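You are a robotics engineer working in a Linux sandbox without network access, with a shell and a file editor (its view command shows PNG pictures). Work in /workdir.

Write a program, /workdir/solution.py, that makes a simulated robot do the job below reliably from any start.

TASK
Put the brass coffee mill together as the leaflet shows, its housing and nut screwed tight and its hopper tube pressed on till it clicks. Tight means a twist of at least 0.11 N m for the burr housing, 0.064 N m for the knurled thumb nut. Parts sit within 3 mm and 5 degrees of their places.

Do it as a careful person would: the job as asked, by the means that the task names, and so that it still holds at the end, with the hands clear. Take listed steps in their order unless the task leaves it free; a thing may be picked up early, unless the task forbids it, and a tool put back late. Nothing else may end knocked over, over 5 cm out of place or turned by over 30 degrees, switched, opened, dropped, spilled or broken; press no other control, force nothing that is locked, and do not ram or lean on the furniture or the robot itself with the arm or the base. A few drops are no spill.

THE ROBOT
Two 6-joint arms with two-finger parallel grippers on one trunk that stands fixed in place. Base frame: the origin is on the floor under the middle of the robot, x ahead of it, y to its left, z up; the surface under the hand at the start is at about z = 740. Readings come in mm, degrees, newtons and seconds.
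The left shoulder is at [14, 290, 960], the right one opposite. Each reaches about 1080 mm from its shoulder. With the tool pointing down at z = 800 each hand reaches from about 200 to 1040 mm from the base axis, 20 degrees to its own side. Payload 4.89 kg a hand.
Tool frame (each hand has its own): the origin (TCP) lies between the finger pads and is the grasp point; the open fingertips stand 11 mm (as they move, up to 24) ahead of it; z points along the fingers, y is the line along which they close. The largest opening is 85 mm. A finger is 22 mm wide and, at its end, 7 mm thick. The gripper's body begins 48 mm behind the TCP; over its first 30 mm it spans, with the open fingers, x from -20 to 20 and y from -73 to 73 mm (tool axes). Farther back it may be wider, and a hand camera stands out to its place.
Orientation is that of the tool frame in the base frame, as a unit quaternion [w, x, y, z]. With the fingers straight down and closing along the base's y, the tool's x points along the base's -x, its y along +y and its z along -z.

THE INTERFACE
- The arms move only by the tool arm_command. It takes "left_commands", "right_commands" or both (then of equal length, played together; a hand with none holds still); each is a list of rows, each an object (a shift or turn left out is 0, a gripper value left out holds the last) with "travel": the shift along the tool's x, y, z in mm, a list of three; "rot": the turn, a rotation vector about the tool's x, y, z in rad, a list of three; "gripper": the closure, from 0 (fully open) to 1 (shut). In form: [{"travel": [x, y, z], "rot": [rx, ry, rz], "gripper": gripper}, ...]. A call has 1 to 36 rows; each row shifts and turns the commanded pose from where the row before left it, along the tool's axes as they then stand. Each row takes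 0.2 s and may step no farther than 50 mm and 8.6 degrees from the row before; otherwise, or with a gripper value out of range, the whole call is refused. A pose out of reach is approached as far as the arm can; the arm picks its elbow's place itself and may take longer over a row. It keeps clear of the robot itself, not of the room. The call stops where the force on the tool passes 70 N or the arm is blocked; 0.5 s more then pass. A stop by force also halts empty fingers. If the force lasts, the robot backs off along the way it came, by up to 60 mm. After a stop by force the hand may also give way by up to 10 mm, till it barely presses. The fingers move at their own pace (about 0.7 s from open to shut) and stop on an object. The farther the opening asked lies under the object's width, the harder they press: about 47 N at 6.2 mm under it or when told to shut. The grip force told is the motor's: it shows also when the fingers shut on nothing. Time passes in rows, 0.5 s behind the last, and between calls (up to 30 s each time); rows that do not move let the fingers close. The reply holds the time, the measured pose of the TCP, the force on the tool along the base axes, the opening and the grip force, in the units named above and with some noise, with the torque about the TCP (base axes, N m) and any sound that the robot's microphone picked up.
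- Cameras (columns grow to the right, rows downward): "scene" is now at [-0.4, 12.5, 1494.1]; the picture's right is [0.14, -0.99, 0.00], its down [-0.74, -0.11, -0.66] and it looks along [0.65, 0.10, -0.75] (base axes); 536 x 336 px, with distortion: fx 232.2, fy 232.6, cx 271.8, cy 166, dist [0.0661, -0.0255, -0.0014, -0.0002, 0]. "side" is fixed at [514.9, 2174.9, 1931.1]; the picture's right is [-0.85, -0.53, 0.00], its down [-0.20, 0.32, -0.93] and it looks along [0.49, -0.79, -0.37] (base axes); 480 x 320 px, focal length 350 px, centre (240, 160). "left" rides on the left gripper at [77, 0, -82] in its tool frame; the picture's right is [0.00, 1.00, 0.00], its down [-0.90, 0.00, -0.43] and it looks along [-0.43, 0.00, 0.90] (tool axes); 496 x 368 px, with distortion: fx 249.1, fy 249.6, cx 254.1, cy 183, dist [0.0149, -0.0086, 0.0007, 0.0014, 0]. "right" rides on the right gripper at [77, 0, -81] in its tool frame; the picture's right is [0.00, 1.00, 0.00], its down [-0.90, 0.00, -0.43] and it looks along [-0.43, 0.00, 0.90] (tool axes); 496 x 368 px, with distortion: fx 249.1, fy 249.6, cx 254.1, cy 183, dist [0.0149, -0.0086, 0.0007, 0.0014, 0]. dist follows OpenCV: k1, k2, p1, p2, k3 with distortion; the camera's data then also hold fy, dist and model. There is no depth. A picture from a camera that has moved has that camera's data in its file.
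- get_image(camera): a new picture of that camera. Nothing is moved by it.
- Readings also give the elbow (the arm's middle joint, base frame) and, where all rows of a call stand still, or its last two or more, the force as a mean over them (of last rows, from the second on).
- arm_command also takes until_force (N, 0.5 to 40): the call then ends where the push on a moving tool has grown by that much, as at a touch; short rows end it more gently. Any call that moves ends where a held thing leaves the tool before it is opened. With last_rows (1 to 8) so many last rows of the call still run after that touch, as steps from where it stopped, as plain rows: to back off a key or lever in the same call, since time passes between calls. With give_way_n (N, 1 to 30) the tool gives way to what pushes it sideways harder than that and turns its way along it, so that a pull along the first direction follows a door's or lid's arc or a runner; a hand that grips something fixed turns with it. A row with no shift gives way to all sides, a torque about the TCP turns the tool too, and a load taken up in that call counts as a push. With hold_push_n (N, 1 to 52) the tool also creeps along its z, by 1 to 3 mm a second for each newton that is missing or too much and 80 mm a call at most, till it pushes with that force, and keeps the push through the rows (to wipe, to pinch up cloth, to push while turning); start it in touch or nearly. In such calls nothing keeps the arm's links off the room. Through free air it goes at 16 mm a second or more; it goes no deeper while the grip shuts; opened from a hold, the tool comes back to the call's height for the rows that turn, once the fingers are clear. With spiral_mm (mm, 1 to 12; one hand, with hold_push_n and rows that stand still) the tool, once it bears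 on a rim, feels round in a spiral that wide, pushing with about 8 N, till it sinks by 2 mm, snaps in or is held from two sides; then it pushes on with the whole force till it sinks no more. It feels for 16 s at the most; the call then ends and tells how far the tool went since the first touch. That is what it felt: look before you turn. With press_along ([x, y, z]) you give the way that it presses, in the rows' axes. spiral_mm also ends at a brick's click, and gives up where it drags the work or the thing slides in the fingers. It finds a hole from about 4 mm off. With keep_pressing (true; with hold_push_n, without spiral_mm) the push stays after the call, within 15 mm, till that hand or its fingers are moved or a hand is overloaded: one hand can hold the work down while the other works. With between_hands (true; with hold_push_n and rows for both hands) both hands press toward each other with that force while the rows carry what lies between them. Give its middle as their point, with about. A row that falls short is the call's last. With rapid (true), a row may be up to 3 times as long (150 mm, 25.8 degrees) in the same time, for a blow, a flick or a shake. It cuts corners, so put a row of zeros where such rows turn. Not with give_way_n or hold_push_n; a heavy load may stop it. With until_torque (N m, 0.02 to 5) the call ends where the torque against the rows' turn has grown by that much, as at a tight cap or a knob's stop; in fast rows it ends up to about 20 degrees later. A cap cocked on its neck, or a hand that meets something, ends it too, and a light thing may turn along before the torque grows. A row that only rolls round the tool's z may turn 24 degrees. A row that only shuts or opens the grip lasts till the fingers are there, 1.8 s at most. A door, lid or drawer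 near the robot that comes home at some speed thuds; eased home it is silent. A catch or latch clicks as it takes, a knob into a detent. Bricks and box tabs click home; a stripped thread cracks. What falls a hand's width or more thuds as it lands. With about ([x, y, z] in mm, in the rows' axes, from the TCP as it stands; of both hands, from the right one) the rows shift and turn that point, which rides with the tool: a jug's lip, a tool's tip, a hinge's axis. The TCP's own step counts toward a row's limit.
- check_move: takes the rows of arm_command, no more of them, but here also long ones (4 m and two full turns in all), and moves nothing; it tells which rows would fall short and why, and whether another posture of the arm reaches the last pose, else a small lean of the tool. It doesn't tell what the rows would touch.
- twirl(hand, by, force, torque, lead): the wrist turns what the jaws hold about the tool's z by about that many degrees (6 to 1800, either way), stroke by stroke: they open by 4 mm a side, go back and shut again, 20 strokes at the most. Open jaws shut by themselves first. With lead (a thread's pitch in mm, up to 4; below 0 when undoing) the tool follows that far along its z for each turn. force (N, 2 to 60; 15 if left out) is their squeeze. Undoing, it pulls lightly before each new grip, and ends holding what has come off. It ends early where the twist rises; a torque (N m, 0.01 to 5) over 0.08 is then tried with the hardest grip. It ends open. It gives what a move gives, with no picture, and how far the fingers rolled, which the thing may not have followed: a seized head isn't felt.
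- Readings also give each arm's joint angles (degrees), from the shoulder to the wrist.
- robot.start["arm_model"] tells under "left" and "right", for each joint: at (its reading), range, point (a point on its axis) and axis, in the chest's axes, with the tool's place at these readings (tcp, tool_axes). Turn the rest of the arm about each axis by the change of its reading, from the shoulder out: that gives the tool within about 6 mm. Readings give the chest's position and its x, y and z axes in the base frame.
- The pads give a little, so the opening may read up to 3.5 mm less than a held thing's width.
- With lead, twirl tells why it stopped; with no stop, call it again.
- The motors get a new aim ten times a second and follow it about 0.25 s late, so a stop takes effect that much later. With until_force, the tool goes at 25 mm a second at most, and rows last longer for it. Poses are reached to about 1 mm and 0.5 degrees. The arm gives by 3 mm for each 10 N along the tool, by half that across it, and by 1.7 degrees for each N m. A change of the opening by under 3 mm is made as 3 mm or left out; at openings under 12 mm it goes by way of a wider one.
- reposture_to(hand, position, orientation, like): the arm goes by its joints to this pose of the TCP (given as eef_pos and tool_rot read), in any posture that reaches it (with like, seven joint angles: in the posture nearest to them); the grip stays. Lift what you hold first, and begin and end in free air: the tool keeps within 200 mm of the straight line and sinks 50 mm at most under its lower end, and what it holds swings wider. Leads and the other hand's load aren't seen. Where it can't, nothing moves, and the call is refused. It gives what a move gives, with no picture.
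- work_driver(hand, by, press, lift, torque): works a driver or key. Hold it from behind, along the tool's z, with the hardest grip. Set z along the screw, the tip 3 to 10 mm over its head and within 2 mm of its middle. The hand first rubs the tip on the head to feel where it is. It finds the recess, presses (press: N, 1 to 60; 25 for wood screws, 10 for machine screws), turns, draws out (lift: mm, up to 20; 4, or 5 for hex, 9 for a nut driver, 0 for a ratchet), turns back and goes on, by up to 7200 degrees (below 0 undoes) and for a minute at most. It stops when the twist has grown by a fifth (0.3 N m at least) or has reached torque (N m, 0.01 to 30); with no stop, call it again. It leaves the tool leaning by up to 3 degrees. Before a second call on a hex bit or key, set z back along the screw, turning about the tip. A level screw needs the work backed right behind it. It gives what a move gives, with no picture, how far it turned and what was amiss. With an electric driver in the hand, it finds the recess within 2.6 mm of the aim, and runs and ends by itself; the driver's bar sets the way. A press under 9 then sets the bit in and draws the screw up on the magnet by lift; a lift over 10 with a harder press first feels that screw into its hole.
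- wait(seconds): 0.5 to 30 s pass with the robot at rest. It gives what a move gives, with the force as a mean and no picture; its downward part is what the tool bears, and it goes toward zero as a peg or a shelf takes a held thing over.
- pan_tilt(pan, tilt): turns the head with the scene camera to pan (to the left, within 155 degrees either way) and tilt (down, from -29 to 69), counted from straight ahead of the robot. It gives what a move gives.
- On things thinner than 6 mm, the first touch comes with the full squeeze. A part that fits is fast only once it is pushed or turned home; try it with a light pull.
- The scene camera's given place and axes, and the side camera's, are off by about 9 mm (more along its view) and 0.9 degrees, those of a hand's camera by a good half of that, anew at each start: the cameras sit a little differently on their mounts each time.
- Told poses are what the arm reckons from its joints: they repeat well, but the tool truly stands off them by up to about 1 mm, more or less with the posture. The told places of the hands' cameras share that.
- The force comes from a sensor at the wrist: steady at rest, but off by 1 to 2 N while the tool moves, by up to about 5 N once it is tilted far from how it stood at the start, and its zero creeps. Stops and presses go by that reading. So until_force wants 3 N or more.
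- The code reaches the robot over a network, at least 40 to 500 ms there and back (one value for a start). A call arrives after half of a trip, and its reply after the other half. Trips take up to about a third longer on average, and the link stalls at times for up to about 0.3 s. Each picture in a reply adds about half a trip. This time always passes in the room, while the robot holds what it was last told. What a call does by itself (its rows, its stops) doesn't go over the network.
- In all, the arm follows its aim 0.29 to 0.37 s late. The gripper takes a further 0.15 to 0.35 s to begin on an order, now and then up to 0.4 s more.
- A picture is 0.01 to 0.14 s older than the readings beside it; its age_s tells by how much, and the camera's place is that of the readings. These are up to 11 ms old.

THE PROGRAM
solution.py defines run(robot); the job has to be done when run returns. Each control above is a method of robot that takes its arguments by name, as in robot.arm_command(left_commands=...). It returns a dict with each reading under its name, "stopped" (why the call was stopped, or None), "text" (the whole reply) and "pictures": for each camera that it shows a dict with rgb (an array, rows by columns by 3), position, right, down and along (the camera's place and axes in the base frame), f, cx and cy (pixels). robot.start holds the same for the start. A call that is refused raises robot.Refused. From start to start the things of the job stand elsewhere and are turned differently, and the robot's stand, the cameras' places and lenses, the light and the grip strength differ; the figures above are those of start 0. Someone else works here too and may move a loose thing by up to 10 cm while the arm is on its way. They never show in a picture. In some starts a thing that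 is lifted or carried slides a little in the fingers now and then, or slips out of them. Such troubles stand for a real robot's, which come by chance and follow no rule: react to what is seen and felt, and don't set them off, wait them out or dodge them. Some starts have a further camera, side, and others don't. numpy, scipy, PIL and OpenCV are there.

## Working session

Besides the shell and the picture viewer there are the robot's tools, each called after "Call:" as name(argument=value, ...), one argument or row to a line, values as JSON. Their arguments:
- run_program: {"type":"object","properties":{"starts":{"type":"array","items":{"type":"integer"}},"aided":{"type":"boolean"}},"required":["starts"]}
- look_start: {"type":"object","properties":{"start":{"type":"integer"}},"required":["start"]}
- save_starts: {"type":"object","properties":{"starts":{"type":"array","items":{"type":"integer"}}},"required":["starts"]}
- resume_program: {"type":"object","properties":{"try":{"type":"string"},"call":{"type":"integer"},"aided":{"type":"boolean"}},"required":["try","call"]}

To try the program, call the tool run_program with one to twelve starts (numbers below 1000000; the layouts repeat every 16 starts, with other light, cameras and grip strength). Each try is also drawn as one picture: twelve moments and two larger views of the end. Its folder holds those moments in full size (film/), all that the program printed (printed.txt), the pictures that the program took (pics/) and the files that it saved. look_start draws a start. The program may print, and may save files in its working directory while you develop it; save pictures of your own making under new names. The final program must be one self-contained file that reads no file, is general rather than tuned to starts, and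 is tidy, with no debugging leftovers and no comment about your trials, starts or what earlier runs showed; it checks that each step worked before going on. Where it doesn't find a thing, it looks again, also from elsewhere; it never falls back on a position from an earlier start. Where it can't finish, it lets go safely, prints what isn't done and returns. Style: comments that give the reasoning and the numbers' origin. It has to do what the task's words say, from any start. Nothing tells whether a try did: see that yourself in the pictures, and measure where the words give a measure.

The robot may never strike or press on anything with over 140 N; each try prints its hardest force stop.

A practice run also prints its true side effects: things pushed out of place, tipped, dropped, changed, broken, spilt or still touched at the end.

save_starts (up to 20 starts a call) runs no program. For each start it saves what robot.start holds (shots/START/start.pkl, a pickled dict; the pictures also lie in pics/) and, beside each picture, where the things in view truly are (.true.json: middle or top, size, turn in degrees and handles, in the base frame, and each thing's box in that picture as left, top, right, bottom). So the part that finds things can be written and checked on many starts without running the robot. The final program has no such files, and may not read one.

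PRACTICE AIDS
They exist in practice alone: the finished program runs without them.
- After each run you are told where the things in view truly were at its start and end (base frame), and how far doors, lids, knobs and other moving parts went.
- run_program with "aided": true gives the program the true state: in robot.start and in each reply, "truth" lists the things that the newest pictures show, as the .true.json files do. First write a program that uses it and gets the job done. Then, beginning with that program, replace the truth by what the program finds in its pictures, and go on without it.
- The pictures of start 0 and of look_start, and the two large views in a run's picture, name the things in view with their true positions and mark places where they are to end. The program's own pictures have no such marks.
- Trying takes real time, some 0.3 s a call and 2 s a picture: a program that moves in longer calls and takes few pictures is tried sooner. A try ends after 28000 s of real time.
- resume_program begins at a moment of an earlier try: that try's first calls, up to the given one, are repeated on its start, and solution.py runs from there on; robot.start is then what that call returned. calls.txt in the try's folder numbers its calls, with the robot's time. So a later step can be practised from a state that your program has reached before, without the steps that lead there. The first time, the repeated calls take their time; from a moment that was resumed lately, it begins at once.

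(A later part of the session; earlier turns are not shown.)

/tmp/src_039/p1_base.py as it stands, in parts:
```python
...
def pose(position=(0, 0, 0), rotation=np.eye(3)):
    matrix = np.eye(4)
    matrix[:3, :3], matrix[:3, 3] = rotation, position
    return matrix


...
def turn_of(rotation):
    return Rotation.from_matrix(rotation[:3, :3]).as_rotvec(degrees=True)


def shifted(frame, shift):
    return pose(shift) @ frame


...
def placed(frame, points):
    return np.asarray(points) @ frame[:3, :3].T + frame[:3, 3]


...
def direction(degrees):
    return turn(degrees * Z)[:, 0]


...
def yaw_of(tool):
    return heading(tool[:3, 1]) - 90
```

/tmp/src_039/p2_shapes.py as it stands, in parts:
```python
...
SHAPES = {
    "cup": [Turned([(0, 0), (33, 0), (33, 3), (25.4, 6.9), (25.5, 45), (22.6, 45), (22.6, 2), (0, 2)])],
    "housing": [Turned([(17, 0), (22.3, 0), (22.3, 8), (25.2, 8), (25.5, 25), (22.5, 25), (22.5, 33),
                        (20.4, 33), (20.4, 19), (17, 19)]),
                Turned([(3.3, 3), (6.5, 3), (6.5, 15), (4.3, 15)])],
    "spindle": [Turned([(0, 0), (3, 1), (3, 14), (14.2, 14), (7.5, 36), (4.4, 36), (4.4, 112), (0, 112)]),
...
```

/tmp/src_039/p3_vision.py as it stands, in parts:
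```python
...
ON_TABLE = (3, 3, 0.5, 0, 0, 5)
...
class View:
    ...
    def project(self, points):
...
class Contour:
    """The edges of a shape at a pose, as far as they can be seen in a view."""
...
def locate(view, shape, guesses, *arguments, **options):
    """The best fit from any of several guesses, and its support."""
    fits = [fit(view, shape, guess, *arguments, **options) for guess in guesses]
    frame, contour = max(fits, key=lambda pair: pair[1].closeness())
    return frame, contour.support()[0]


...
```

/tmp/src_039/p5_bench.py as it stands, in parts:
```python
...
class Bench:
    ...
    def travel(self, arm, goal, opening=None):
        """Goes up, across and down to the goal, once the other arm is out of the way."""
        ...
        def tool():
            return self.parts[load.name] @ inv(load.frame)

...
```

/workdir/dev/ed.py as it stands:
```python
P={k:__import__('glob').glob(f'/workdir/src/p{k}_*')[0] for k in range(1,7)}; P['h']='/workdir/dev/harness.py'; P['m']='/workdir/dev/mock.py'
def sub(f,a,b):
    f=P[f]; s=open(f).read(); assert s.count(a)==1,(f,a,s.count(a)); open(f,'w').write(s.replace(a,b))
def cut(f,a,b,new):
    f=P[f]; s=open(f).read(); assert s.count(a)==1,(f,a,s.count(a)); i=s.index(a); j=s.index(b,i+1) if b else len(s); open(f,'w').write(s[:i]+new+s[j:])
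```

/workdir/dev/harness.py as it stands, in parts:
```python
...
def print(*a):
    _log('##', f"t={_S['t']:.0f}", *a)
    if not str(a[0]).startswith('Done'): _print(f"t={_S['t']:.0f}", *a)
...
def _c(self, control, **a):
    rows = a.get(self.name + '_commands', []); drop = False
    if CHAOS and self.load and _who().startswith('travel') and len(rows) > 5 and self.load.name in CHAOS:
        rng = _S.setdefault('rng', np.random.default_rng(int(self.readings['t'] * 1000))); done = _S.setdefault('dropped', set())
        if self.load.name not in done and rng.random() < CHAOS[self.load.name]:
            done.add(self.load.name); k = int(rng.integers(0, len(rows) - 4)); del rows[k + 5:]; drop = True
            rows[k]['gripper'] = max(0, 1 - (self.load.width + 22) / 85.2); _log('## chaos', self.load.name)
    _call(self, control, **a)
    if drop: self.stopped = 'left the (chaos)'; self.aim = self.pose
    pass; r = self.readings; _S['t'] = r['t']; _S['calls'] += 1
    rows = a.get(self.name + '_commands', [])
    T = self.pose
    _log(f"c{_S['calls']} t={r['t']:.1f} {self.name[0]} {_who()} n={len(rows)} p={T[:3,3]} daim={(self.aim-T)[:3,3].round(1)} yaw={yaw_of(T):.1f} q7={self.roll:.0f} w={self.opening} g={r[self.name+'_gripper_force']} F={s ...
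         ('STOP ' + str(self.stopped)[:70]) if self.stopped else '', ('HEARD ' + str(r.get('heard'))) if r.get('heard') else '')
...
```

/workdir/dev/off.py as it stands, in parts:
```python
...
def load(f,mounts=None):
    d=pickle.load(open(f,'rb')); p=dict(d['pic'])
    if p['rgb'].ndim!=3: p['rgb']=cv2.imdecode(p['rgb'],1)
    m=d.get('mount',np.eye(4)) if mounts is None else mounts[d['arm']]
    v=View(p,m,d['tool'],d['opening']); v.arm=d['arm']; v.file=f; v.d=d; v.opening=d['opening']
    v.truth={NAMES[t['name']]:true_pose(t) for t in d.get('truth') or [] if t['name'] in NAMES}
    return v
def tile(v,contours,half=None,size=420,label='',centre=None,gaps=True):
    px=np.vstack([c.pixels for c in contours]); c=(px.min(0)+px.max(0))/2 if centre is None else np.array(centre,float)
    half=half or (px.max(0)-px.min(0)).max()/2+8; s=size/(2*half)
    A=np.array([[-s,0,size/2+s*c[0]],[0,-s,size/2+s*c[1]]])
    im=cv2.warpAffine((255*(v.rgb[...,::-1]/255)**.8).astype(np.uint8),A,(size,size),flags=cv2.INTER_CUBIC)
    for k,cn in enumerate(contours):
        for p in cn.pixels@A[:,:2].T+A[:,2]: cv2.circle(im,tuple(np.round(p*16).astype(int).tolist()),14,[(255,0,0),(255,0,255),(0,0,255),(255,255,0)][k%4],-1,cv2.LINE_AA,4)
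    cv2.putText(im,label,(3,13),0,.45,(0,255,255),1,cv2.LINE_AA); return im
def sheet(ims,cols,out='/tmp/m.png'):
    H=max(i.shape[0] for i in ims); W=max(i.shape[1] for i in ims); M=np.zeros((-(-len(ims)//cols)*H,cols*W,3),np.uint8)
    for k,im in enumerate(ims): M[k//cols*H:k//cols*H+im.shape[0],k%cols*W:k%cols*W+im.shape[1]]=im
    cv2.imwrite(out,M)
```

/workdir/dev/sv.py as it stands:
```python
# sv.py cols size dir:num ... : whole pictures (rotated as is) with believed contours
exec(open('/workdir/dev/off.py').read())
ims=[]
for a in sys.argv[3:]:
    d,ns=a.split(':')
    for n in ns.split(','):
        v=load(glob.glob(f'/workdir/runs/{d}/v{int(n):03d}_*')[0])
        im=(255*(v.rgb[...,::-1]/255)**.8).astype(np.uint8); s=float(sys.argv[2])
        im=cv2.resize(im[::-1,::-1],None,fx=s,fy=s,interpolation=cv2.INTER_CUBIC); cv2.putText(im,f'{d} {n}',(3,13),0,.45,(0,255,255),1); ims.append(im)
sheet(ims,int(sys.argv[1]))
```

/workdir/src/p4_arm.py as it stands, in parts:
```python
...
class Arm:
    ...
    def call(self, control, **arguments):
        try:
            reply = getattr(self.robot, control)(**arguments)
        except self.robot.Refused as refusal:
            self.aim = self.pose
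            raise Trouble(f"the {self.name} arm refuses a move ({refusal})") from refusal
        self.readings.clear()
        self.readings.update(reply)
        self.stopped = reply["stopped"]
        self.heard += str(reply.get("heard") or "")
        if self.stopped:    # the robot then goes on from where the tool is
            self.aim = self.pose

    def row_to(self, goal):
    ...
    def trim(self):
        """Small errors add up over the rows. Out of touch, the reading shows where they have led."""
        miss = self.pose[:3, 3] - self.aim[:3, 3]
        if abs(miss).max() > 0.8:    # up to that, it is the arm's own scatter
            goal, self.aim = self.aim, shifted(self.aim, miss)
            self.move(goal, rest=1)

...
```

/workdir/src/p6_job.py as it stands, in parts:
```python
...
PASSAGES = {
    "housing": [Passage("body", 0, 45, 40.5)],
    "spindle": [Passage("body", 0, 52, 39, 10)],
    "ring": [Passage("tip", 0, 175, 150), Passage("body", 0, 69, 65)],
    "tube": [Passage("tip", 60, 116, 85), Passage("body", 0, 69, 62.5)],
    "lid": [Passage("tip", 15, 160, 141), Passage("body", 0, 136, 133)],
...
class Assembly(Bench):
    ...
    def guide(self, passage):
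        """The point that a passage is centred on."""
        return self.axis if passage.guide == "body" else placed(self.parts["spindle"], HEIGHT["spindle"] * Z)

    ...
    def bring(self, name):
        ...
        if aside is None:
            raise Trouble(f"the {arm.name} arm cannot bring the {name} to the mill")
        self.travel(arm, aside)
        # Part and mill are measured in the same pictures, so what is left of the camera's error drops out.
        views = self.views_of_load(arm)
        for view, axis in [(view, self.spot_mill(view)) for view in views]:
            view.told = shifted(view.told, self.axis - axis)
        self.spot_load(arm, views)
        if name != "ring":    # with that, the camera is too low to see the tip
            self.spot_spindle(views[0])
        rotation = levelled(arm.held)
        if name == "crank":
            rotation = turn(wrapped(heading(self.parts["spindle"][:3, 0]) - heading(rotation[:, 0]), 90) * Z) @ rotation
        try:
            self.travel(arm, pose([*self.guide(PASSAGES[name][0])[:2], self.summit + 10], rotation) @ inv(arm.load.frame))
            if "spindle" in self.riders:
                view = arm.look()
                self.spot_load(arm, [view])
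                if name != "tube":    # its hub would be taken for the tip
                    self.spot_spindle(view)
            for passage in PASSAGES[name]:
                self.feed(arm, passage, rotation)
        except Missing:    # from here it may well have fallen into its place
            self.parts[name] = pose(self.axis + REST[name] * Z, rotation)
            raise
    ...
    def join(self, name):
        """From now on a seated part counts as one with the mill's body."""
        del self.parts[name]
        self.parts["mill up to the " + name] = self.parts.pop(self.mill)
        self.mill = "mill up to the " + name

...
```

```bash
cd /workdir && grep -n "\.call(" src/*; cat > /tmp/e.py <<'EOF'
exec(open('/workdir/dev/ed.py').read())
sub(4,'''        if self.stopped:    # the robot then goes on from where the tool is
            self.aim = self.pose
''','''        if self.stopped:    # the robot then goes on from where the tool comes to rest
            if "until_force" not in arguments:    # after a fast move it is still swinging
                self.readings.update(self.robot.wait(seconds=0.5))
            self.aim = self.pose
''')
sub(4,'''        if abs(miss).max() > 0.8:    # up to that, it is the arm's own scatter
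            goal, self.aim = self.aim, shifted(self.aim, miss)
''','''        askew = norm(turn_of(inv(self.aim) @ self.pose)) > 1.2
        if askew or abs(miss).max() > 0.8:    # up to that, it is the arm's own scatter
            goal, self.aim = self.aim, self.pose if askew else shifted(self.aim, miss)
''')
sub('h',"yaw={yaw_of(T):.1f} q7","da={norm(turn_of(inv(self.aim)@T)):.1f} yaw={yaw_of(T):.1f} q7")
EOF
python3 /tmp/e.py; for s in 219 222; do echo == $s; sed -n '/Done: put the crank on/,/jaws<screw/p' runs/039_start$s/log.txt | grep -E "fit|^v|rise|feed|##" | grep -v -e "centre<feed" | sed -E 's/daim=\[[^]]*\] //; s/ q7=.*F=/ F=/; s/Tz.*STOP.*/STOP/; s/ Tz.*//' | awk '/feed/{n++; if(n>6 && $0 !~ /STOP/) next; if (n>10) next} /##/{n=0} {print}' | cut -c1-135; done
```

```text
src/p4_arm.py:145:            self.call("arm_command", **{self.name + "_commands": rows[done:done + ROWS_PER_CALL]}, **options)
== 219
## t=507 Done: put the crank on
v060 reach_for<take  sq=-12
   fit spot<reach_for nut s=0.94 [787.26  30.25 739.89] tilt [0. 0.] hd 0.0 moved [-2.4   1.54 -0.1 ]
v061 reach_for<take  sq=-12
   fit spot<reach_for nut s=0.94 [787.47  29.87 739.78] tilt [0. 0.] hd 0.0 moved [ 0.21 -0.37 -0.11]
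v062 views_of_load<bring  sq=-12
   fit spot<spot_mill mill up to the lid s=0.78 [624.57  74.76 739.62] tilt [0. 0.] hd 0.0 moved [ 0.86  1.64 -0.38]
   fit spot_load<bring nut s=0.84 [660.42   8.42 905.06] tilt [-0.17  0.09] hd 44.8 moved [-0.15  0.03 -0.  ]
   fit spot_spindle<bring ? s=0.50 [623.37  75.48 779.  ] tilt [0. 0.] hd 0.0 moved [-1.2   0.72  0.  ]
v063 bring<set_on  sq=-12
   fit spot_load<bring nut s=0.77 [623.16  75.24 933.04] tilt [-0.17 -0.21] hd 44.9 moved [ 0.1  -0.07  0.  ]
   fit spot_spindle<bring ? s=0.43 [621.62  75.3  779.  ] tilt [0. 0.] hd 0.0 moved [-2.95  0.54  0.  ]
c272 t=529.5 r feed<bring n=4 p=[624.5  69.  948.3] yaw=-60.0 F=[-1.2  0.8 -1.3]
c274 t=532.2 r feed<bring n=6 p=[624.6  69.2 943.9] yaw=-60.1 F=[-1.   0.3 -0.2] STOP
c275 t=533.1 r feed<bring n=1 p=[624.5  69.3 948.9] yaw=-60.1 F=[-1.1  0.7 -1.8]
c276 t=534.2 r feed<bring n=2 p=[624.9  69.4 949. ] yaw=-60.1 F=[-0.4  0.5 -1.3]
c277 t=536.0 r feed<bring n=6 p=[624.9  69.1 943.8] yaw=-60.1 F=[-0.7  0.4 -0.3] STOP
c278 t=536.9 r feed<bring n=1 p=[624.7  69.  948.8] yaw=-60.1 F=[-1.1  0.3 -1.8]
c282 t=541.7 r feed<bring n=6 p=[624.6  68.8 943.5] yaw=-60.1 F=[-0.8  0.6 -0.5] STOP
## t=588 Trying again: the nut does not go in.
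v064 put_down<unload  sq=-12
   fit spot<put_down nut s=0.94 [660.42 220.2  739.91] tilt [ 0. -0.] hd -90.0 moved [ 0.05 -0.09 -0.09]
v065 reach_for<take  sq=-12
   fit spot<reach_for nut s=0.93 [660.7  220.33 739.83] tilt [ 0. -0.] hd -90.0 moved [ 0.28  0.14 -0.07]
v066 reach_for<take  sq=-12
   fit spot<reach_for nut s=0.94 [660.67 220.33 739.75] tilt [ 0. -0.] hd -90.0 moved [-0.03 -0.   -0.09]
v067 views_of_load<bring  sq=-12
   fit spot<spot_mill mill up to the lid s=0.80 [625.62  74.13 739.79] tilt [0. 0.] hd -0.1 moved [ 1.05 -0.63 -0.21]
   fit spot_load<bring nut s=0.77 [587.14 140.12 905.14] tilt [-0.1   0.17] hd -135.1 moved [-0.31  0.51  0.  ]
   fit spot_spindle<bring ? s=0.47 [626.05  72.18 779.  ] tilt [0. 0.] hd 0.0 moved [ 0.44 -1.95  0.  ]
v068 bring<set_on  sq=-12
   fit spot_load<bring nut s=0.71 [626.22  71.48 932.44] tilt [-0.03  0.24] hd -135.5 moved [ 0.14 -0.34  0.  ]
   fit spot_spindle<bring ? s=0.44 [625.69  71.39 779.  ] tilt [0. 0.] hd 0.0 moved [ 0.07 -2.74  0.  ]
c342 t=630.5 r feed<bring n=4 p=[622.3  77.2 948.3] yaw=-240.9 F=[1.2 1.  0.3]
c345 t=634.1 r feed<bring n=6 p=[622.   77.  943.2] yaw=-240.8 F=[1.2 0.7 0.8] STOP
c346 t=635.0 r feed<bring n=1 p=[622.7  77.2 948. ] yaw=-240.7 F=[ 1.   0.9 -0.5]
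c347 t=636.1 r feed<bring n=2 p=[623.4  77.1 948.3] yaw=-240.3 F=[ 1.2  1.3 -0.1]
c349 t=638.9 r feed<bring n=6 p=[622.5  77.8 940.9] yaw=-240.3 F=[ 1.2  1.8 -2.4] STOP
v069 let_go<bring  sq=-12
   fit spot<let_go nut s=0.86 [624.89  73.61 911.51] tilt [-0. -0.] hd -135.0 moved [-0.73 -0.52  0.01]
   fit spot_spindle<let_go ? s=0.76 [624.53  73.78 779.  ] tilt [0. 0.] hd 0.0 moved [-1.09 -0.35  0.  ]
v070 side_views<sits  sq=-12
   fit spot<spot_mill mill up to the lid s=0.76 [626.69  73.67 739.93] tilt [0. 0.] hd -0.0 moved [ 1.07 -0.46 -0.07]
c357 t=656.6 l travel<fit_nut n=17 p=[589.7 139.9 961.1] yaw=-56.8 F=[ 1.   1.1 -1.2]
c359 t=660.4 l fit_nut<run n=10 p=[585.1 136.9 916. ] yaw=-56.8 F=[ 1.2  0.9 -1.3]
v071 reach_for<fit_nut  sq=-12
   fit spot<reach_for nut s=0.83 [625.51  73.48 911.45] tilt [0. 0.] hd -0.0 moved [-1.18 -0.19 -0.05]
c363 t=667.8 r reach_for<fit_nut n=1 p=[626.   73.6 971.6] yaw=-269.8 F=[ 0.1  0.2 -0.3]
c364 t=669.9 r reach_for<fit_nut n=7 p=[626.3  73.6 939.7] yaw=-269.8 F=[0.2 0.3 0. ]
v072 reach_for<fit_nut  sq=-12
   fit spot<reach_for nut s=0.85 [625.14  73.99 911.34] tilt [0. 0.] hd -0.0 moved [-0.38  0.51 -0.1 ]
c366 t=670.9 r reach_for<fit_nut n=1 p=[625.3  74.7 939.6] yaw=-269.8 F=[0.3 0.1 0.1]
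c367 t=671.8 r screw<fit_nut n=1 p=[625.4  74.7 939.6] yaw=-269.8 F=[ 0.3   0.18 -0.02]
== 222
## t=625 Done: put the crank on
v060 reach_for<take  sq=18
   fit spot<reach_for nut s=0.93 [964.2  111.08 739.88] tilt [0. 0.] hd 0.0 moved [ 5.53 -1.32 -0.11]
v061 reach_for<take  sq=18
   fit spot<reach_for nut s=0.94 [963.89 111.42 739.69] tilt [0. 0.] hd 0.0 moved [-0.31  0.34 -0.18]
v062 views_of_load<bring  sq=18
   fit spot<spot_mill mill up to the lid s=0.75 [684.71  -3.53 739.71] tilt [0. 0.] hd -0.0 moved [-2.12 -3.08 -0.29]
   fit spot_load<bring nut s=0.87 [724.68  64.23 905.27] tilt [ 0.15 -0.16] hd -60.2 moved [-0.34 -0.33 -0.  ]
   fit spot_spindle<bring ? s=0.60 [684.4   -3.36 779.  ] tilt [0. 0.] hd 0.0 moved [-0.31  0.16  0.  ]
v063 bring<set_on  sq=18
   fit spot_load<bring nut s=0.81 [684.02  -2.68 932.86] tilt [ 0.2  -0.25] hd -60.2 moved [0.19 0.16 0.  ]
   fit spot_spindle<bring ? s=0.37 [681.21  -2.19 779.  ] tilt [0. 0.] hd 0.0 moved [-3.5   1.34  0.  ]
c294 t=663.3 l feed<bring n=4 p=[684.6   4.9 948. ] yaw=59.6 F=[-0.1 -0.9 -0.3]
c296 t=666.5 l feed<bring n=6 p=[684.1   4.9 942.4] yaw=59.7 F=[0.1 0.1 1.3] STOP
c297 t=667.7 l feed<bring n=1 p=[684.1   5.  947.9] yaw=59.7 F=[ 0.1 -0.9 -0.4]
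c298 t=669.1 l feed<bring n=2 p=[685.    4.7 947.9] yaw=59.6 F=[ 0.  -0.7 -0.5]
c300 t=672.4 l feed<bring n=6 p=[685.3   4.9 942.6] yaw=59.7 F=[ 0.1 -0.2  0.4] STOP
c301 t=673.6 l feed<bring n=1 p=[685.1   4.6 948.1] yaw=59.7 F=[-0.1 -0.4 -0.2]
c306 t=680.6 l feed<bring n=6 p=[685.7   4.3 942.9] yaw=59.6 F=[-0.5 -0.4  0.9] STOP
## t=737 Trying again: the nut does not go in.
v064 put_down<unload  sq=18
   fit spot<put_down nut s=0.94 [ 708.89 -150.92  739.84] tilt [-0. -0.] hd 75.0 moved [-0.58 -0.81 -0.16]
v065 reach_for<take  sq=18
   fit spot<reach_for nut s=0.93 [ 708.98 -150.95  739.76] tilt [-0. -0.] hd 75.0 moved [ 0.09 -0.04 -0.08]
v066 reach_for<take  sq=18
   fit spot<reach_for nut s=0.93 [ 708.59 -150.71  739.59] tilt [-0. -0.] hd 75.0 moved [-0.39  0.25 -0.17]
v067 views_of_load<bring  sq=18
   fit spot<spot_mill mill up to the lid s=0.73 [687.68   0.44 740.06] tilt [0. 0.] hd -0.0 moved [2.97 3.96 0.06]
   fit spot_load<bring nut s=0.86 [647.21 -68.98 904.88] tilt [-0.16 -0.07] hd 120.0 moved [ 0.13 -0.48  0.  ]
   fit spot_spindle<bring ? s=0.49 [687.99   3.24 779.  ] tilt [0. 0.] hd 0.0 moved [0.32 2.81 0.  ]
v068 bring<set_on  sq=18
   fit spot_load<bring nut s=0.75 [688.26   3.24 933.28] tilt [-0.08 -0.01] hd 120.1 moved [0.18 0.17 0.  ]
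   fit spot_spindle<bring ? s=0.60 [687.53   2.55 779.  ] tilt [0. 0.] hd 0.0 moved [-0.14  2.12  0.  ]
c363 t=790.8 l feed<bring n=4 p=[683.9  -3.5 948.8] yaw=-120.0 F=[ 0.5  0.6 -0.9]
c365 t=794.1 l feed<bring n=6 p=[683.6  -3.6 942.9] yaw=-120.0 F=[-0.4  0.6  0.2] STOP
c366 t=795.3 l feed<bring n=1 p=[684.   -3.3 948. ] yaw=-120.0 F=[ 0.3  0.9 -1.1]
c367 t=796.7 l feed<bring n=2 p=[684.1  -3.  948.2] yaw=-120.0 F=[-0.1  0.5 -1.2]
c369 t=800.2 l feed<bring n=6 p=[684.1  -3.7 940.1] yaw=-120.1 F=[ 0.  -0.5 -3.5] STOP
v069 let_go<bring  sq=18
   fit spot<let_go nut s=0.79 [685.03   0.24 911.48] tilt [ 0. -0.] hd 120.0 moved [-2.64 -0.19 -0.02]
   fit spot_spindle<let_go ? s=0.80 [685.44  -0.   779.  ] tilt [0. 0.] hd 0.0 moved [-2.23 -0.44  0.  ]
v070 side_views<sits  sq=18
   fit spot<spot_mill mill up to the lid s=0.74 [685.49   0.64 739.92] tilt [0. 0.] hd -0.4 moved [-2.18  0.21 -0.08]
c376 t=820.8 r travel<fit_nut n=24 p=[729.3 -63.6 961. ] yaw=-236.4 F=[-1.2 -1.5  2.6]
c378 t=825.2 r fit_nut<run n=10 p=[727.8 -62.7 916.4] yaw=-236.4 F=[-1.2 -1.4  2.9]
v071 reach_for<fit_nut  sq=18
   fit spot<reach_for nut s=0.77 [684.63   0.11 911.37] tilt [0. 0.] hd -0.0 moved [-0.87 -0.54 -0.13]
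c381 t=832.0 l reach_for<fit_nut n=1 p=[684.1   0.1 972. ] yaw=-60.1 F=[ 0.5  0.3 -0.3]
c382 t=834.4 l reach_for<fit_nut n=7 p=[684.2   0.2 939.5] yaw=-60.1 F=[ 0.2  0.5 -0.5]
v072 reach_for<fit_nut  sq=18
   fit spot<reach_for nut s=0.75 [685.14  -0.03 911.21] tilt [0. 0.] hd -0.0 moved [ 0.52 -0.13 -0.16]
c384 t=836.1 l screw<fit_nut n=1 p=[684.3   0.2 939.5] yaw=-60.1 F=[ 0.26  0.57 -0.26]
```

```bash
cd /workdir && cat dev/zm.py dev/off.py dev/state.py | head -70
```

```text
# zm.py cols size spec... ; spec = dir:num:x,y,z:halfmm  (crop round a base point)
exec(open('/workdir/dev/off.py').read())
ims=[]
class E: pixels=np.array([[-99,-99.]])
for sp in sys.argv[3:]:
    d,ns,p,h=sp.split(':'); p=np.array(p.split(','),float)
    for n in ns.split(','):
        v=load(glob.glob(f'/workdir/runs/{d}/v{int(n):03d}_*')[0]); dist=norm(v.pose[:3,3]-p)
        ims.append(tile(v,[E],float(h)*250/dist,int(sys.argv[2]),f'{d[-7:]} {n} d={dist:.0f}',v.project(p)))
sheet(ims,int(sys.argv[1]))
# offline helpers: exec the sources, load pickled views
import glob, pickle, sys, os
for _f in sorted(glob.glob('/workdir/src/p*.py')): exec(compile(open(_f).read(), _f, 'exec'))
np.set_printoptions(precision=2, suppress=True, linewidth=170)
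NAMES={'mill cup':'cup','burr housing':'housing','burr spindle':'spindle','ring burr':'ring','hopper tube':'tube','domed lid':'lid','mill crank':'crank','knurled thumb nut':'nut','spindle block':'block'}
HT={'cup':45,'housing':33,'spindle':136,'ring':24,'tube':75,'lid':21,'crank':32,'nut':13,'block':19}
def true_pose(t):
    n=NAMES[t['name']]; R=turn(t['yaw']*Z); c=np.array(t['centre'],float)
    if t['tilt']>45 or n=='tube' and t['foot_top_z'][1]-t['foot_top_z'][0]<60: R=R@turn(90*Y); return pose(c-R[:,2]*HT[n]/2,R)
    c[2]=t['foot_top_z'][0]
    if n=='crank': c-=35.3*R[:,0]
    return pose(c,R)
def load(f,mounts=None):
    d=pickle.load(open(f,'rb')); p=dict(d['pic'])
    if p['rgb'].ndim!=3: p['rgb']=cv2.imdecode(p['rgb'],1)
    m=d.get('mount',np.eye(4)) if mounts is None else mounts[d['arm']]
    v=View(p,m,d['tool'],d['opening']); v.arm=d['arm']; v.file=f; v.d=d; v.opening=d['opening']
    v.truth={NAMES[t['name']]:true_pose(t) for t in d.get('truth') or [] if t['name'] in NAMES}
    return v
def tile(v,contours,half=None,size=420,label='',centre=None,gaps=True):
    px=np.vstack([c.pixels for c in contours]); c=(px.min(0)+px.max(0))/2 if centre is None else np.array(centre,float)
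    half=half or (px.max(0)-px.min(0)).max()/2+8; s=size/(2*half)
    A=np.array([[-s,0,size/2+s*c[0]],[0,-s,size/2+s*c[1]]])
    im=cv2.warpAffine((255*(v.rgb[...,::-1]/255)**.8).astype(np.uint8),A,(size,size),flags=cv2.INTER_CUBIC)
    for k,cn in enumerate(contours):
        for p in cn.pixels@A[:,:2].T+A[:,2]: cv2.circle(im,tuple(np.round(p*16).astype(int).tolist()),14,[(255,0,0),(255,0,255),(0,0,255),(255,255,0)][k%4],-1,cv2.LINE_AA,4)
    cv2.putText(im,label,(3,13),0,.45,(0,255,255),1,cv2.LINE_AA); return im
def sheet(ims,cols,out='/tmp/m.png'):
    H=max(i.shape[0] for i in ims); W=max(i.shape[1] for i in ims); M=np.zeros((-(-len(ims)//cols)*H,cols*W,3),np.uint8)
    for k,im in enumerate(ims): M[k//cols*H:k//cols*H+im.shape[0],k%cols*W:k%cols*W+im.shape[1]]=im
    cv2.imwrite(out,M)
# state(file) -> Assembly with the believed state of that picture (mock arms)
exec(open('/workdir/dev/mock.py').read().split("if __name__")[0])
def state(d,n):
    v=load(glob.glob(f'/workdir/runs/{d}/v{n:03d}_*')[0])
    class R: start=pickle.load(open('/workdir/shots/0/start.pkl','rb')); Refused=OSError
    A=Assembly(R); A.parts=Parts(v.d['parts']); A.mill=v.d['mill']
    V=[load(f) for f in sorted(glob.glob(f'/workdir/runs/{d}/v00[1-8]_*'))]; A.walls,A.spots=map_table(V,V and load(glob.glob(f"/workdir/runs/{d}/v009_*")[0]).d["parts"])
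    for a in A.arms: a.aim=a.station=a.home; setpose(a,a.home)
    return A
```

```bash
cd /workdir && cat > dev/nt.py <<'EOF'
# nt.py dir:num ... : tip fit overlay when the nut is in hand
exec(open('/workdir/dev/off.py').read())
ims=[]
for sp in sys.argv[1:]:
    d,ns=sp.split(':')
    for n in ns.split(','):
        v=load(glob.glob(f'/workdir/runs/{d}/v{int(n):03d}_*')[0]); P=v.d['parts']; m=v.d['mill']; L=v.d['load']
        oth=[(SHAPES[k],F) for k,F in P.items() if k!=m]+([(SHAPES[L[0]],v.tool@L[1])] if L else [])
        F,s=locate(v,SHAPES[m],[P[m]],10,ON_TABLE,oth); ax=np.append(F[:2,3],740); sh=(ax-P[m][:3,3])*[1,1,0]
        if 'bring' in v.file: ax=np.append(P[m][:2,3],740); sh=sh*0
        oth=[(SHAPES[k],shifted(G,sh)) for k,G in P.items() if k!='spindle']+oth[-1:]
        E,s2=locate(v,SHAPES['spindle'][2:],[pose(ax+39*Z)],3,(3,3,0,0,0,0),oth)
        tip=placed(E,136*Z); dist=norm(tip-v.pose[:3,3])
        ims.append(tile(v,[Contour(v,SHAPES['spindle'][2:],E,oth)],16*250/dist,300,f'{d[-3:]} {n} s={s2:.2f}',v.project(tip)))
        print(d,n,'mill',F[:2,3],round(s,2),'tip',tip[:2],round(s2,2))
sheet(ims,4)
EOF
python3 dev/nt.py 039_start219:62,63,67,68 039_start222:62,63,67,68; grep -h mount runs/039_start2{19,22}/log.txt
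```

```text
039_start219 62 mill [624.57  74.76] 0.78 tip [623.37  75.48] 0.5
039_start219 63 mill [624.96  73.98] 0.68 tip [621.61  75.1 ] 0.43
039_start219 67 mill [625.66  74.07] 0.8 tip [626.07  72.09] 0.46
039_start219 68 mill [624.79  74.18] 0.72 tip [624.06  71.41] 0.29
039_start222 62 mill [684.69  -3.54] 0.75 tip [684.4   -3.37] 0.59
039_start222 63 mill [685.99  -1.72] 0.58 tip [681.22  -2.14] 0.37
039_start222 67 mill [687.76   0.48] 0.73 tip [687.98   3.27] 0.49
039_start222 68 mill [687.44  -0.48] 0.63 tip [687.54   2.56] 0.61
c87 t=171.7 l spin<screw n=16 p=[627.6  72.4 823.3] daim=[0. 0. 0.] yaw=-13.3 q7=-6 w=45.1 g=48.3 F=[-0.3  0.3  0.5] Tz=0.0 STOP stopped in row 11 (left hand): the torque grew by the amount asked; th 
c418 t=785.2 r spin<screw n=16 p=[624.2  73.7 933.7] daim=[0. 0. 0.] yaw=-237.9 q7=-91 w=19.6 g=18.5 F=[0.4 0.3 0.3] Tz=0.0 STOP stopped in row 6 (right hand): the torque grew by the amount asked; th 
mount left [-6.77  1.8   1.07] [ 0.3  -0.06 -0.02]
mount right [ 1.09 -3.58 -0.69] [-0.3   0.31 -0.59]
c83 t=191.2 l spin<screw n=16 p=[687.5  -1.4 823.9] daim=[0. 0. 0.] yaw=-16.0 q7=-8 w=45.2 g=47.9 F=[-0.2  0.2  1.9] Tz=-0.02 STOP stopped in row 11 (left hand): the torque grew by the amount asked; th 
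c431 t=961.8 l spin<screw n=16 p=[684.8  -0.2 933.3] daim=[0. 0. 0.] yaw=37.3 q7=-61 w=20.1 g=18.5 F=[ 0.7 -1.9  0.1] Tz=0.06 STOP stopped in row 8 (left hand): the torque grew by the amount asked; the 
c474 t=1051.2 l spin<screw n=16 p=[685.8  -0.4 933.1] daim=[0. 0. 0.] yaw=-268.6 q7=-115 w=20.1 g=19.2 F=[ 0.2 -0.7 -0.3] Tz=0.03 STOP stopped in row 4 (left hand): the torque grew by the amount asked; the 
mount left [-2.57  2.93  4.93] [-0.39 -0.15  0.26]
mount right [  1.28  -3.99 -13.43] [0.09 0.66 0.18]
```

View /tmp/m.png

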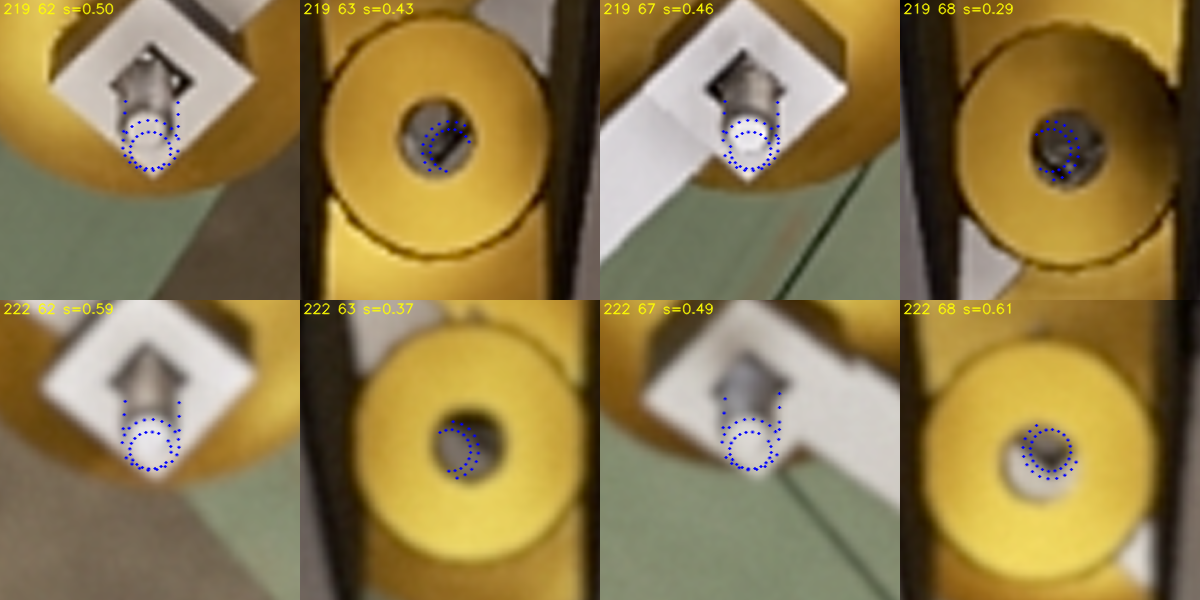

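```bash
cd /workdir && cat > dev/fe.py <<'EOF'
# fe.py globs : number of descents per bring
import sys,glob,re,collections
N=collections.defaultdict(list)
for g in sys.argv[1:]:
  for f in sorted(glob.glob(f'/workdir/runs/{g}/log.txt')):
    name=None;n=0
    for l in open(f):
        m=re.search(r'fit spot_load<bring (\w+)',l)
        if m: name=m[1]
        if l.startswith('   miss'): n+=1
        if name and n and ('let_go' in l or l.startswith('##')): N[name].append(str(n)+('!' if l.startswith('##') else '')); n=0
for k,v in N.items(): print(k,' '.join(v))
EOF
python3 dev/fe.py '035*' '037*' '039*'; sed -n '/Done: put the lid on/,/crank does not go/p' runs/039_start223/log.txt | grep -E "fit|^v|STOP|##" | sed -E 's/daim=\[[^]]*\] //; s/ q7=.*F=/ F=/; s/Tz.*STOP.*/STOP/; s/ Tz.*//' | cut -c1-135 | head -18
```

```text
housing 1 1 1 1 1 1 1 1 1 1 1 1 1 1 1 1 1 1 1 1 1 1 1 1 1 1 1 1 1 1 1 1 1 1 1 1
spindle 1 1 1 1 1 1 1 1 1 1 1 1 1 1 1 1 1 1 1 1 1 1 1 1 1 1 1 1 1 1 1 1 1 1 1 1
ring 2 2 2 2 2 2 3 2 2 2 2 2 2 2 2 2 2 2 2 2 2 2 2 2 2 2 2 2 2 2 2 2 2 2 2 2
tube 2 2 2 2 2 2 2 4 2 2 2 11! 2 2 2 2 2 2 2 2 2 2 2 2 2 2 2 2 2 2 2 2 2 2 2 2 2
lid 2 2 2 2 2 5 2 2 2 2 2 2 2 2 2 2 2 5 2 2 2 2 2 2 2 2 2 2 2 2 2 2 2 2 3 2
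crank 2 2 2 2 2 2 2 2 2 2 2 2 2 2 2 2 2 2 2 2 2 2 2 2 2 2 2 2 2 2 2 2 2 2 2 20! 2
nut 1 1 1 1 1 1 1 1 1 1 1 1 1 1 1 1 8 1 1 1 1 1 1 8 1 1 1 1 1 1 11! 2 1 1 11! 2 1
## t=916 Done: put the lid on
v120 reach_for<take  sq=45
   fit spot<reach_for crank s=0.80 [581.31 189.65 739.95] tilt [0. 0.] hd 55.8 moved [ 0.08  0.44 -0.04]
v121 reach_for<take  sq=45
   fit spot<reach_for crank s=0.90 [581.19 189.87 739.92] tilt [0. 0.] hd 55.8 moved [-0.12  0.22 -0.04]
v122 views_of_load<bring  sq=45
   fit spot<spot_mill mill up to the lid s=0.66 [608.34 -59.88 739.94] tilt [0. 0.] hd 0.1 moved [-0.64 -0.83 -0.06]
   fit spot_load<bring crank s=0.69 [622.01  14.17 891.03] tilt [0.06 0.45] hd 45.2 moved [ 0.32 -0.26 -0.01]
   fit spot_spindle<bring ? s=0.61 [608.15 -59.35 779.  ] tilt [0. 0.] hd 0.0 moved [-0.19  0.53  0.  ]
v123 bring<set_on  sq=-44
   fit spot_load<bring crank s=0.72 [608.66 -59.5  924.99] tilt [0.37 0.09] hd 46.0 moved [-0.01  0.22  0.  ]
   fit spot_spindle<bring ? s=0.00 [606.05 -61.03 779.  ] tilt [0. 0.] hd 0.0 moved [-2.3  -1.15  0.  ]
c468 t=951.6 l feed<bring n=10 p=[612.9 -55.5 929.7] yaw=46.3 F=[0.3 0.2 1. ] STOP
c472 t=956.2 l feed<bring n=10 p=[611.9 -54.2 931.2] yaw=51.4 F=[0.4 0.5 0.6] STOP
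c477 t=962.0 l feed<bring n=10 p=[612.7 -54.9 930.1] yaw=41.5 F=[0.2 0.1 0.2] STOP
c481 t=966.7 l feed<bring n=10 p=[611.8 -54.  931.9] yaw=56.0 F=[0.2 0.3 0.9] STOP
c485 t=971.8 l feed<bring n=10 p=[613.2 -56.1 929.9] yaw=36.4 F=[0.4 0.6 0.2] STOP
c489 t=976.9 l feed<bring n=10 p=[610.7 -53.5 932.7] yaw=61.2 F=[0.1 0.2 1. ] STOP
```

```bash
cd /workdir && cat > /tmp/e.py <<'EOF'
exec(open('/workdir/dev/ed.py').read())
sub(6,'''        if name != "ring":    # with that, the camera is too low to see the tip
''','''        if name not in ("ring", "nut"):    # there the camera is too low for the tip, or sees it against steel
''')
sub(6,'''        try:
            self.travel(arm, pose([*self.guide(PASSAGES[name][0])[:2], self.summit + 10], rotation) @ inv(arm.load.frame))
''','''        above = pose([*self.guide(PASSAGES[name][0])[:2], self.summit + 10], rotation) @ inv(arm.load.frame)
        if name == "nut":    # its bore is too narrow to look through, so the camera looks past it
            above = shifted(above, 20 * direction(yaw_of(above)))
        try:
            self.travel(arm, above)
''')
EOF
python3 /tmp/e.py; sed -n '/Done: screw the burr/,/Done: put the spindle/p' runs/039_start223/log.txt | grep -E "fit spot<|fit spot_load|^v|STOP|##|detect|jaws|HEARD" | grep -v "mill up" | sed -E 's/daim=\[[^]]*\] //; s/ q7=[^ ]*//; s/ g=.*STOP.*/ STOP/; s/ g=.*HEARD/ HEARD/; s/ g=.*//; s/ sq=.*//; s/^(v[0-9]*) (.).*/\1\2/' | cut -c1-125 | awk '/^v/{printf "%s ", $0; next}{print}'
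```

```text
## t=225 Done: screw the burr housing into the cup
v026r    fit spot<reach_for spindle s=0.67 [830.42  28.65 744.98] tilt [0. 0.] hd 77.1 moved [-0.85  0.87 -0.01]
v027r    fit spot<reach_for spindle s=0.64 [829.29  28.79 744.93] tilt [0. 0.] hd 77.4 moved [-1.13  0.14 -0.04]
c119 t=241.8 l jaws<take n=1 p=[823.3  25.8 843.5] yaw=-149.8 w=8.8
## t=252 Trying again: the spindle is not in the fingers.
c122 t=253.0 l jaws<release n=1 p=[613.   22.4 919. ] yaw=87.8 w=20.9
c123 t=253.9 r jaws<release n=1 p=[ 430.1 -559.7 1059.9] yaw=0.0 w=85.1
v028o v029o    detect block [614.8   80.79 740.05] tilt [0. 0.] hd 9.1
v030o v031o v032o v033o    detect block [614.8   80.79 740.05] tilt [0. 0.] hd 9.1
v034o v035o v036o v037o    detect block [613.1   80.86 739.92] tilt [0. 0.] hd 9.0
## t=300 Trying again: the spindle is nowhere to be seen.
c150 t=303.5 l jaws<release n=1 p=[ 430.5  559.5 1059.8] yaw=0.2 w=84.8
c152 t=305.4 r jaws<release n=1 p=[ 550.     9.7 1042. ] yaw=20.2 w=85.1
## t=305 Trying again: the spindle has not been found yet.
c153 t=306.3 l jaws<release n=1 p=[ 430.5  559.5 1059.8] yaw=0.2 w=84.8
c155 t=308.1 r jaws<release n=1 p=[ 550.     9.8 1042.9] yaw=20.2 w=85.1
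v038o v039o    detect block [613.09  82.02 739.91] tilt [0. 0.] hd 9.1
v040o v041o v042o v043o    detect block [613.11  82.02 739.9 ] tilt [0. 0.] hd 9.1
v044o v045o v046o v047o    detect block [615.06  80.5  739.98] tilt [0. 0.] hd 9.0
   detect spindle [ 707.6  -497.63  755.36] tilt [-1.3  94.99] hd -179.2
## t=346 Trying again: the spindle is nowhere to be seen.
c179 t=349.3 l jaws<release n=1 p=[ 510.6  120.2 1039.5] yaw=20.0 w=84.8
c180 t=350.2 r jaws<release n=1 p=[ 429.5 -560.3 1059.9] yaw=0.1 w=85.1
## t=350 Trying again: the spindle has not been found yet.
c181 t=351.1 l jaws<release n=1 p=[ 510.6  120.2 1039.5] yaw=20.0 w=84.8
c182 t=352.0 r jaws<release n=1 p=[ 429.5 -560.3 1059.9] yaw=0.1 w=85.1
v048o v049o    detect block [615.06  80.6  740.04] tilt [0. 0.] hd 9.1
v050o v051o v052o v053o    detect block [615.26  80.69 740.03] tilt [0. 0.] hd 9.0
   detect spindle [608.78  46.06 755.37] tilt [89.95 30.57] hd 108.8
v054s v055s v056o v057o v058o v059o    detect block [615.24  80.7  740.04] tilt [0. 0.] hd 9.0
   detect spindle [608.78  46.06 755.37] tilt [89.95 30.57] hd 108.8
v060s v061s    detect spindle [608.78  46.06 755.37] tilt [89.95 30.57] hd 108.8
c224 t=434.9 l dislodge<find n=18 p=[624.8   0.5 787.1] yaw=-71.0 w=43.2 STOP
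c226 t=437.4 l jaws<dislodge n=1 p=[624.6   0.6 789.9] yaw=-71.0 w=8.5
c229 t=450.5 l put_down<unload n=36 p=[613.5  75.8 791.8] yaw=-75.1 w=8.5 STOP
c230 t=451.8 l jaws<release n=1 p=[613.5  75.9 791.9] yaw=-75.1 w=24.5
v062p    fit spot<put_down spindle s=0.31 [603.6  134.72 845.62] tilt [134.2   38.67] hd 103.3 moved [ 5.25  2.47 -0.01]
v063r    fit spot<reach_for spindle s=0.24 [615.84 135.86 845.58] tilt [134.66  32.82] hd 104.6 moved [12.24  1.14 -0.04]
## t=467 Trying again: the spindle is not where it was.
c237 t=469.5 l jaws<release n=1 p=[ 430.1  559.6 1060.5] yaw=-0.2 w=40.3
c238 t=470.8 r jaws<release n=1 p=[621.   83.9 893.9] yaw=-240.1 w=52.4
v064o v065o    detect block [612.03  84.03 739.94] tilt [0. 0.] hd 8.4
v066o v067o v068o v069o    detect block [612.03  84.03 739.94] tilt [0. 0.] hd 8.4
v070o v071o v072o v073o    detect block [612.01  83.84 740.02] tilt [0. 0.] hd 8.1
   detect spindle [613.01 165.68 755.36] tilt [93.38 17.47] hd 100.6
c269 t=537.9 l dislodge<find n=18 p=[621.  120.7 783.7] yaw=-259.2 w=43.2 STOP
c271 t=540.4 l jaws<dislodge n=1 p=[621.3 120.6 789.2] yaw=-259.2 w=8.8
c274 t=552.8 l put_down<unload n=36 p=[642.5 152.5 780.3] yaw=29.8 w=8.8 STOP
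c275 t=554.3 l jaws<release n=1 p=[642.5 152.5 780.3] yaw=29.8 w=24.8
v074p    fit spot<put_down spindle s=0.30 [699.9  178.8  809.67] tilt [  53.36 -107.31] hd 26.1 moved [ 6.    4.07 -0.04]
v075r    fit spot<reach_for spindle s=0.33 [698.09 183.12 809.64] tilt [  57.29 -105.27] hd 28.2 moved [-4.27  9.98 -0.03]
v076r    fit spot<reach_for spindle s=0.30 [699.35 178.87 809.59] tilt [  51.71 -108.12] hd 25.2 moved [-1.41  1.32 -0.05]
c283 t=565.3 l jaws<take n=1 p=[641.8 151.2 788.2] yaw=25.8 w=0.0
## t=565 Trying again: the spindle is not in the fingers.
c284 t=566.6 l jaws<release n=1 p=[641.8 151.2 788.2] yaw=25.8 w=16.0
c285 t=567.5 r jaws<release n=1 p=[ 430.  -560.2 1060. ] yaw=-0.1 w=85.1
v077o v078o    detect block [614.18  82.25 740.08] tilt [0. 0.] hd 8.2
   detect spindle [687.68 176.31 755.37] tilt [ 44.17 -84.11] hd 27.7
v079s v080s    detect block [613.35  83.   740.11] tilt [0. 0.] hd 8.4
   detect spindle [688.45 175.78 755.42] tilt [ 44.05 -84.17] hd 27.6
c299 t=611.4 l jaws<dislodge n=1 p=[648.8 154.2 772.5] yaw=27.7 w=20.3
c301 t=615.8 l travel<put_down n=9 p=[700.3 184.8 846.7] yaw=30.1 w=0.0 STOP
## t=616 Trying again: the spindle is not in the fingers.
c302 t=617.1 l jaws<release n=1 p=[700.3 184.5 847.1] yaw=30.1 w=16.0
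c303 t=618.0 r jaws<release n=1 p=[ 429.7 -559.9 1060.3] yaw=-0.1 w=85.1
v081o v082o    detect block [613.83  82.34 740.01] tilt [0. 0.] hd 8.4
   detect spindle [769.59 224.89 755.35] tilt [ 55.94 -76.79] hd 36.1
v083s v084s    detect spindle [772.7  216.56 755.44] tilt [ 55.13 -77.37] hd 35.5
v085r    fit spot<reach_for spindle s=0.58 [767.44 225.95 755.66] tilt [ 57.58 -75.56] hd 37.3 moved [-9.06 15.37  0.21]
v086r    fit spot<reach_for spindle s=0.55 [769.64 227.72 755.9 ] tilt [ 57.38 -75.71] hd 37.2 moved [-1.81  7.63  0.25]
c318 t=644.8 l jaws<take n=1 p=[711.2 183.5 769.8] yaw=37.3 w=8.8
v087s v088s v089s v090v    fit spot_load<bring spindle s=0.55 [662.56  -6.07 818.48] tilt [ 0.12 -0.02] hd -135.1 moved [-22.17 -22.03   0.61]
c337 t=693.5 l jaws<release n=1 p=[622.5 -45.2 850.9] yaw=44.8 w=24.8
v091l    fit spot<let_go spindle s=0.41 [608.2  -58.86 778.85] tilt [-0. -0.] hd -136.9 moved [ 0.48  0.39 -0.15]
v092s ## t=700 Done: put the spindle in
```

```bash
cd /workdir && grep -E "^c1(19|20|21) " runs/039_start223/log.txt | cut -c1-250; python3 dev/sv.py 3 0.8 039_start223:27,28,60,62,74,81
```

```text
c119 t=241.8 l jaws<take n=1 p=[823.3  25.8 843.5] daim=[-0.3 -0.6 -0.8] yaw=-149.8 q7=130 w=8.8 g=42.9 F=[1.95 1.32 1.74] Tz=0.02  
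c120 t=243.1 l take<fetch n=3 p=[823.4  26.1 868. ] daim=[-0.4 -0.9 -0.3] yaw=-149.8 q7=130 w=8.8 g=42.3 F=[1.5 1.2 0.2] Tz=0.0  
c121 t=251.7 l travel<bring n=36 p=[612.8  22.6 918.5] daim=[-0.2  0.5  0.1] yaw=87.8 q7=-101 w=5.2 g=40.6 F=[ 0.7  1.1 -0.5] Tz=-0.04  
```

View /tmp/m.png

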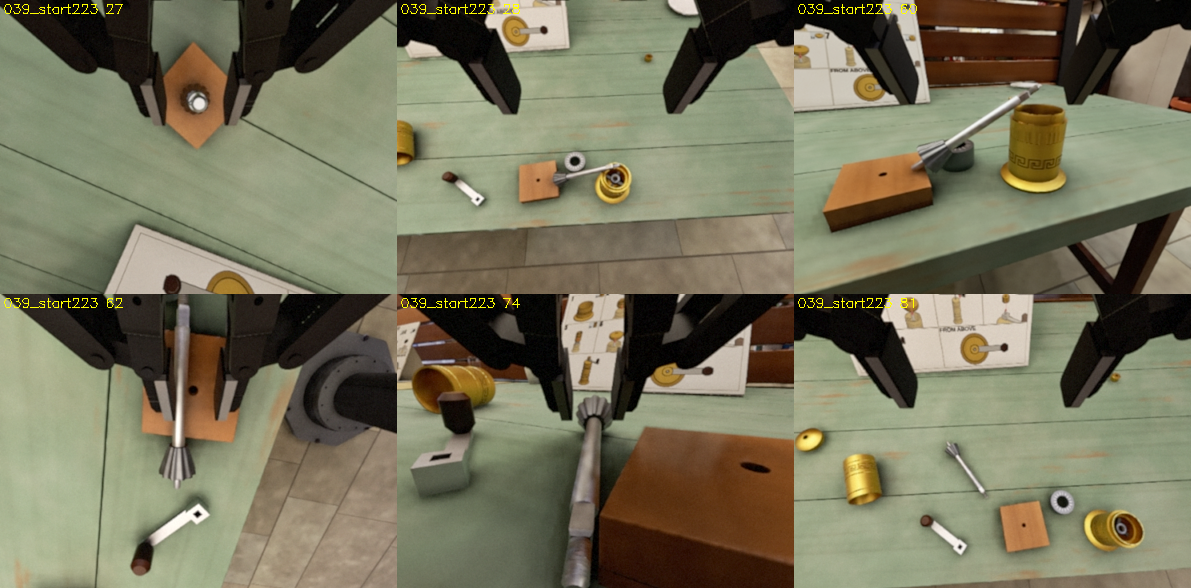

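```bash
cd /workdir && cat > solution.py <<'EOF'
def run(robot):
    print(robot.start['left_eef_pos'],robot.start['left_grip_width'])
    for c in 'left','scene':
        print([(t['name'],t['centre'],t['foot_top_z'],t['tilt'],t['yaw']) for t in robot.get_image(camera=c)['truth'] if 'spindle' in t['name']])
EOF
```

```text
(no output)
```

Call:
resume_program(
  try="039_start223",
  call=120,
  aided=true,
)

```text
start 223: the program ran to its end; ended at 243 s after 2 calls; force stops 0; side effects: gmill spindle is still touched; picture: runs/040_start223/film.png
truly, at the start (base frame, mm): mill cup middle [802.0, 173.0, 762.0], turned -159.0 degrees; burr spindle middle [830.0, 30.0, 813.0], turned -103.0 degrees; ring burr middle [650.0, 14.0, 752.0], turned -130.0 degrees; domed lid middle [774.0, 510.0, 750.0], turned 157.0 degrees; mill crank middle [600.0, 219.0, 756.0], turned 56.0 degrees; burr housing middle [848.0, 334.0, 756.0], turned -27.0 degrees; hopper tube middle [689.0, 371.0, 765.0], turned 23.0 degrees; knurled thumb nut middle [950.0, -168.0, 746.0], turned 40.0 degrees; spindle block middle [830.0, 30.0, 749.0], turned -103.0 degrees
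truly, at the end (base frame, mm): mill cup middle [607.0, -57.0, 762.0], turned 171.0 degrees; burr spindle middle [830.0, 31.0, 838.0], turned -103.0 degrees; ring burr middle [650.0, 14.0, 752.0], turned -130.0 degrees; domed lid middle [774.0, 510.0, 750.0], turned 157.0 degrees; mill crank middle [600.0, 219.0, 756.0], turned 56.0 degrees; burr housing middle [607.0, -57.0, 793.0], turned 61.0 degrees; hopper tube middle [689.0, 371.0, 765.0], turned 23.0 degrees; knurled thumb nut middle [950.0, -168.0, 746.0], turned 40.0 degrees; spindle block middle [830.0, 30.0, 749.0], turned -103.0 degrees; leaflet middle [1066.0, 261.0, 873.0], turned -85.0 degrees
[823.3, 26.1, 867.7] 8.8
[('burr spindle', [829.0, 31.0, 838.0], [770.0, 906.0], 0, -103.0), ('spindle block', [830.0, 30.0, 749.0], [740.0, 759.0], 0, -103.0)]
[('burr spindle', [830.0, 31.0, 838.0], [770.0, 906.0], 0, -103.0), ('spindle block', [830.0, 30.0, 749.0], [740.0, 759.0], 0, -103.0)]
```

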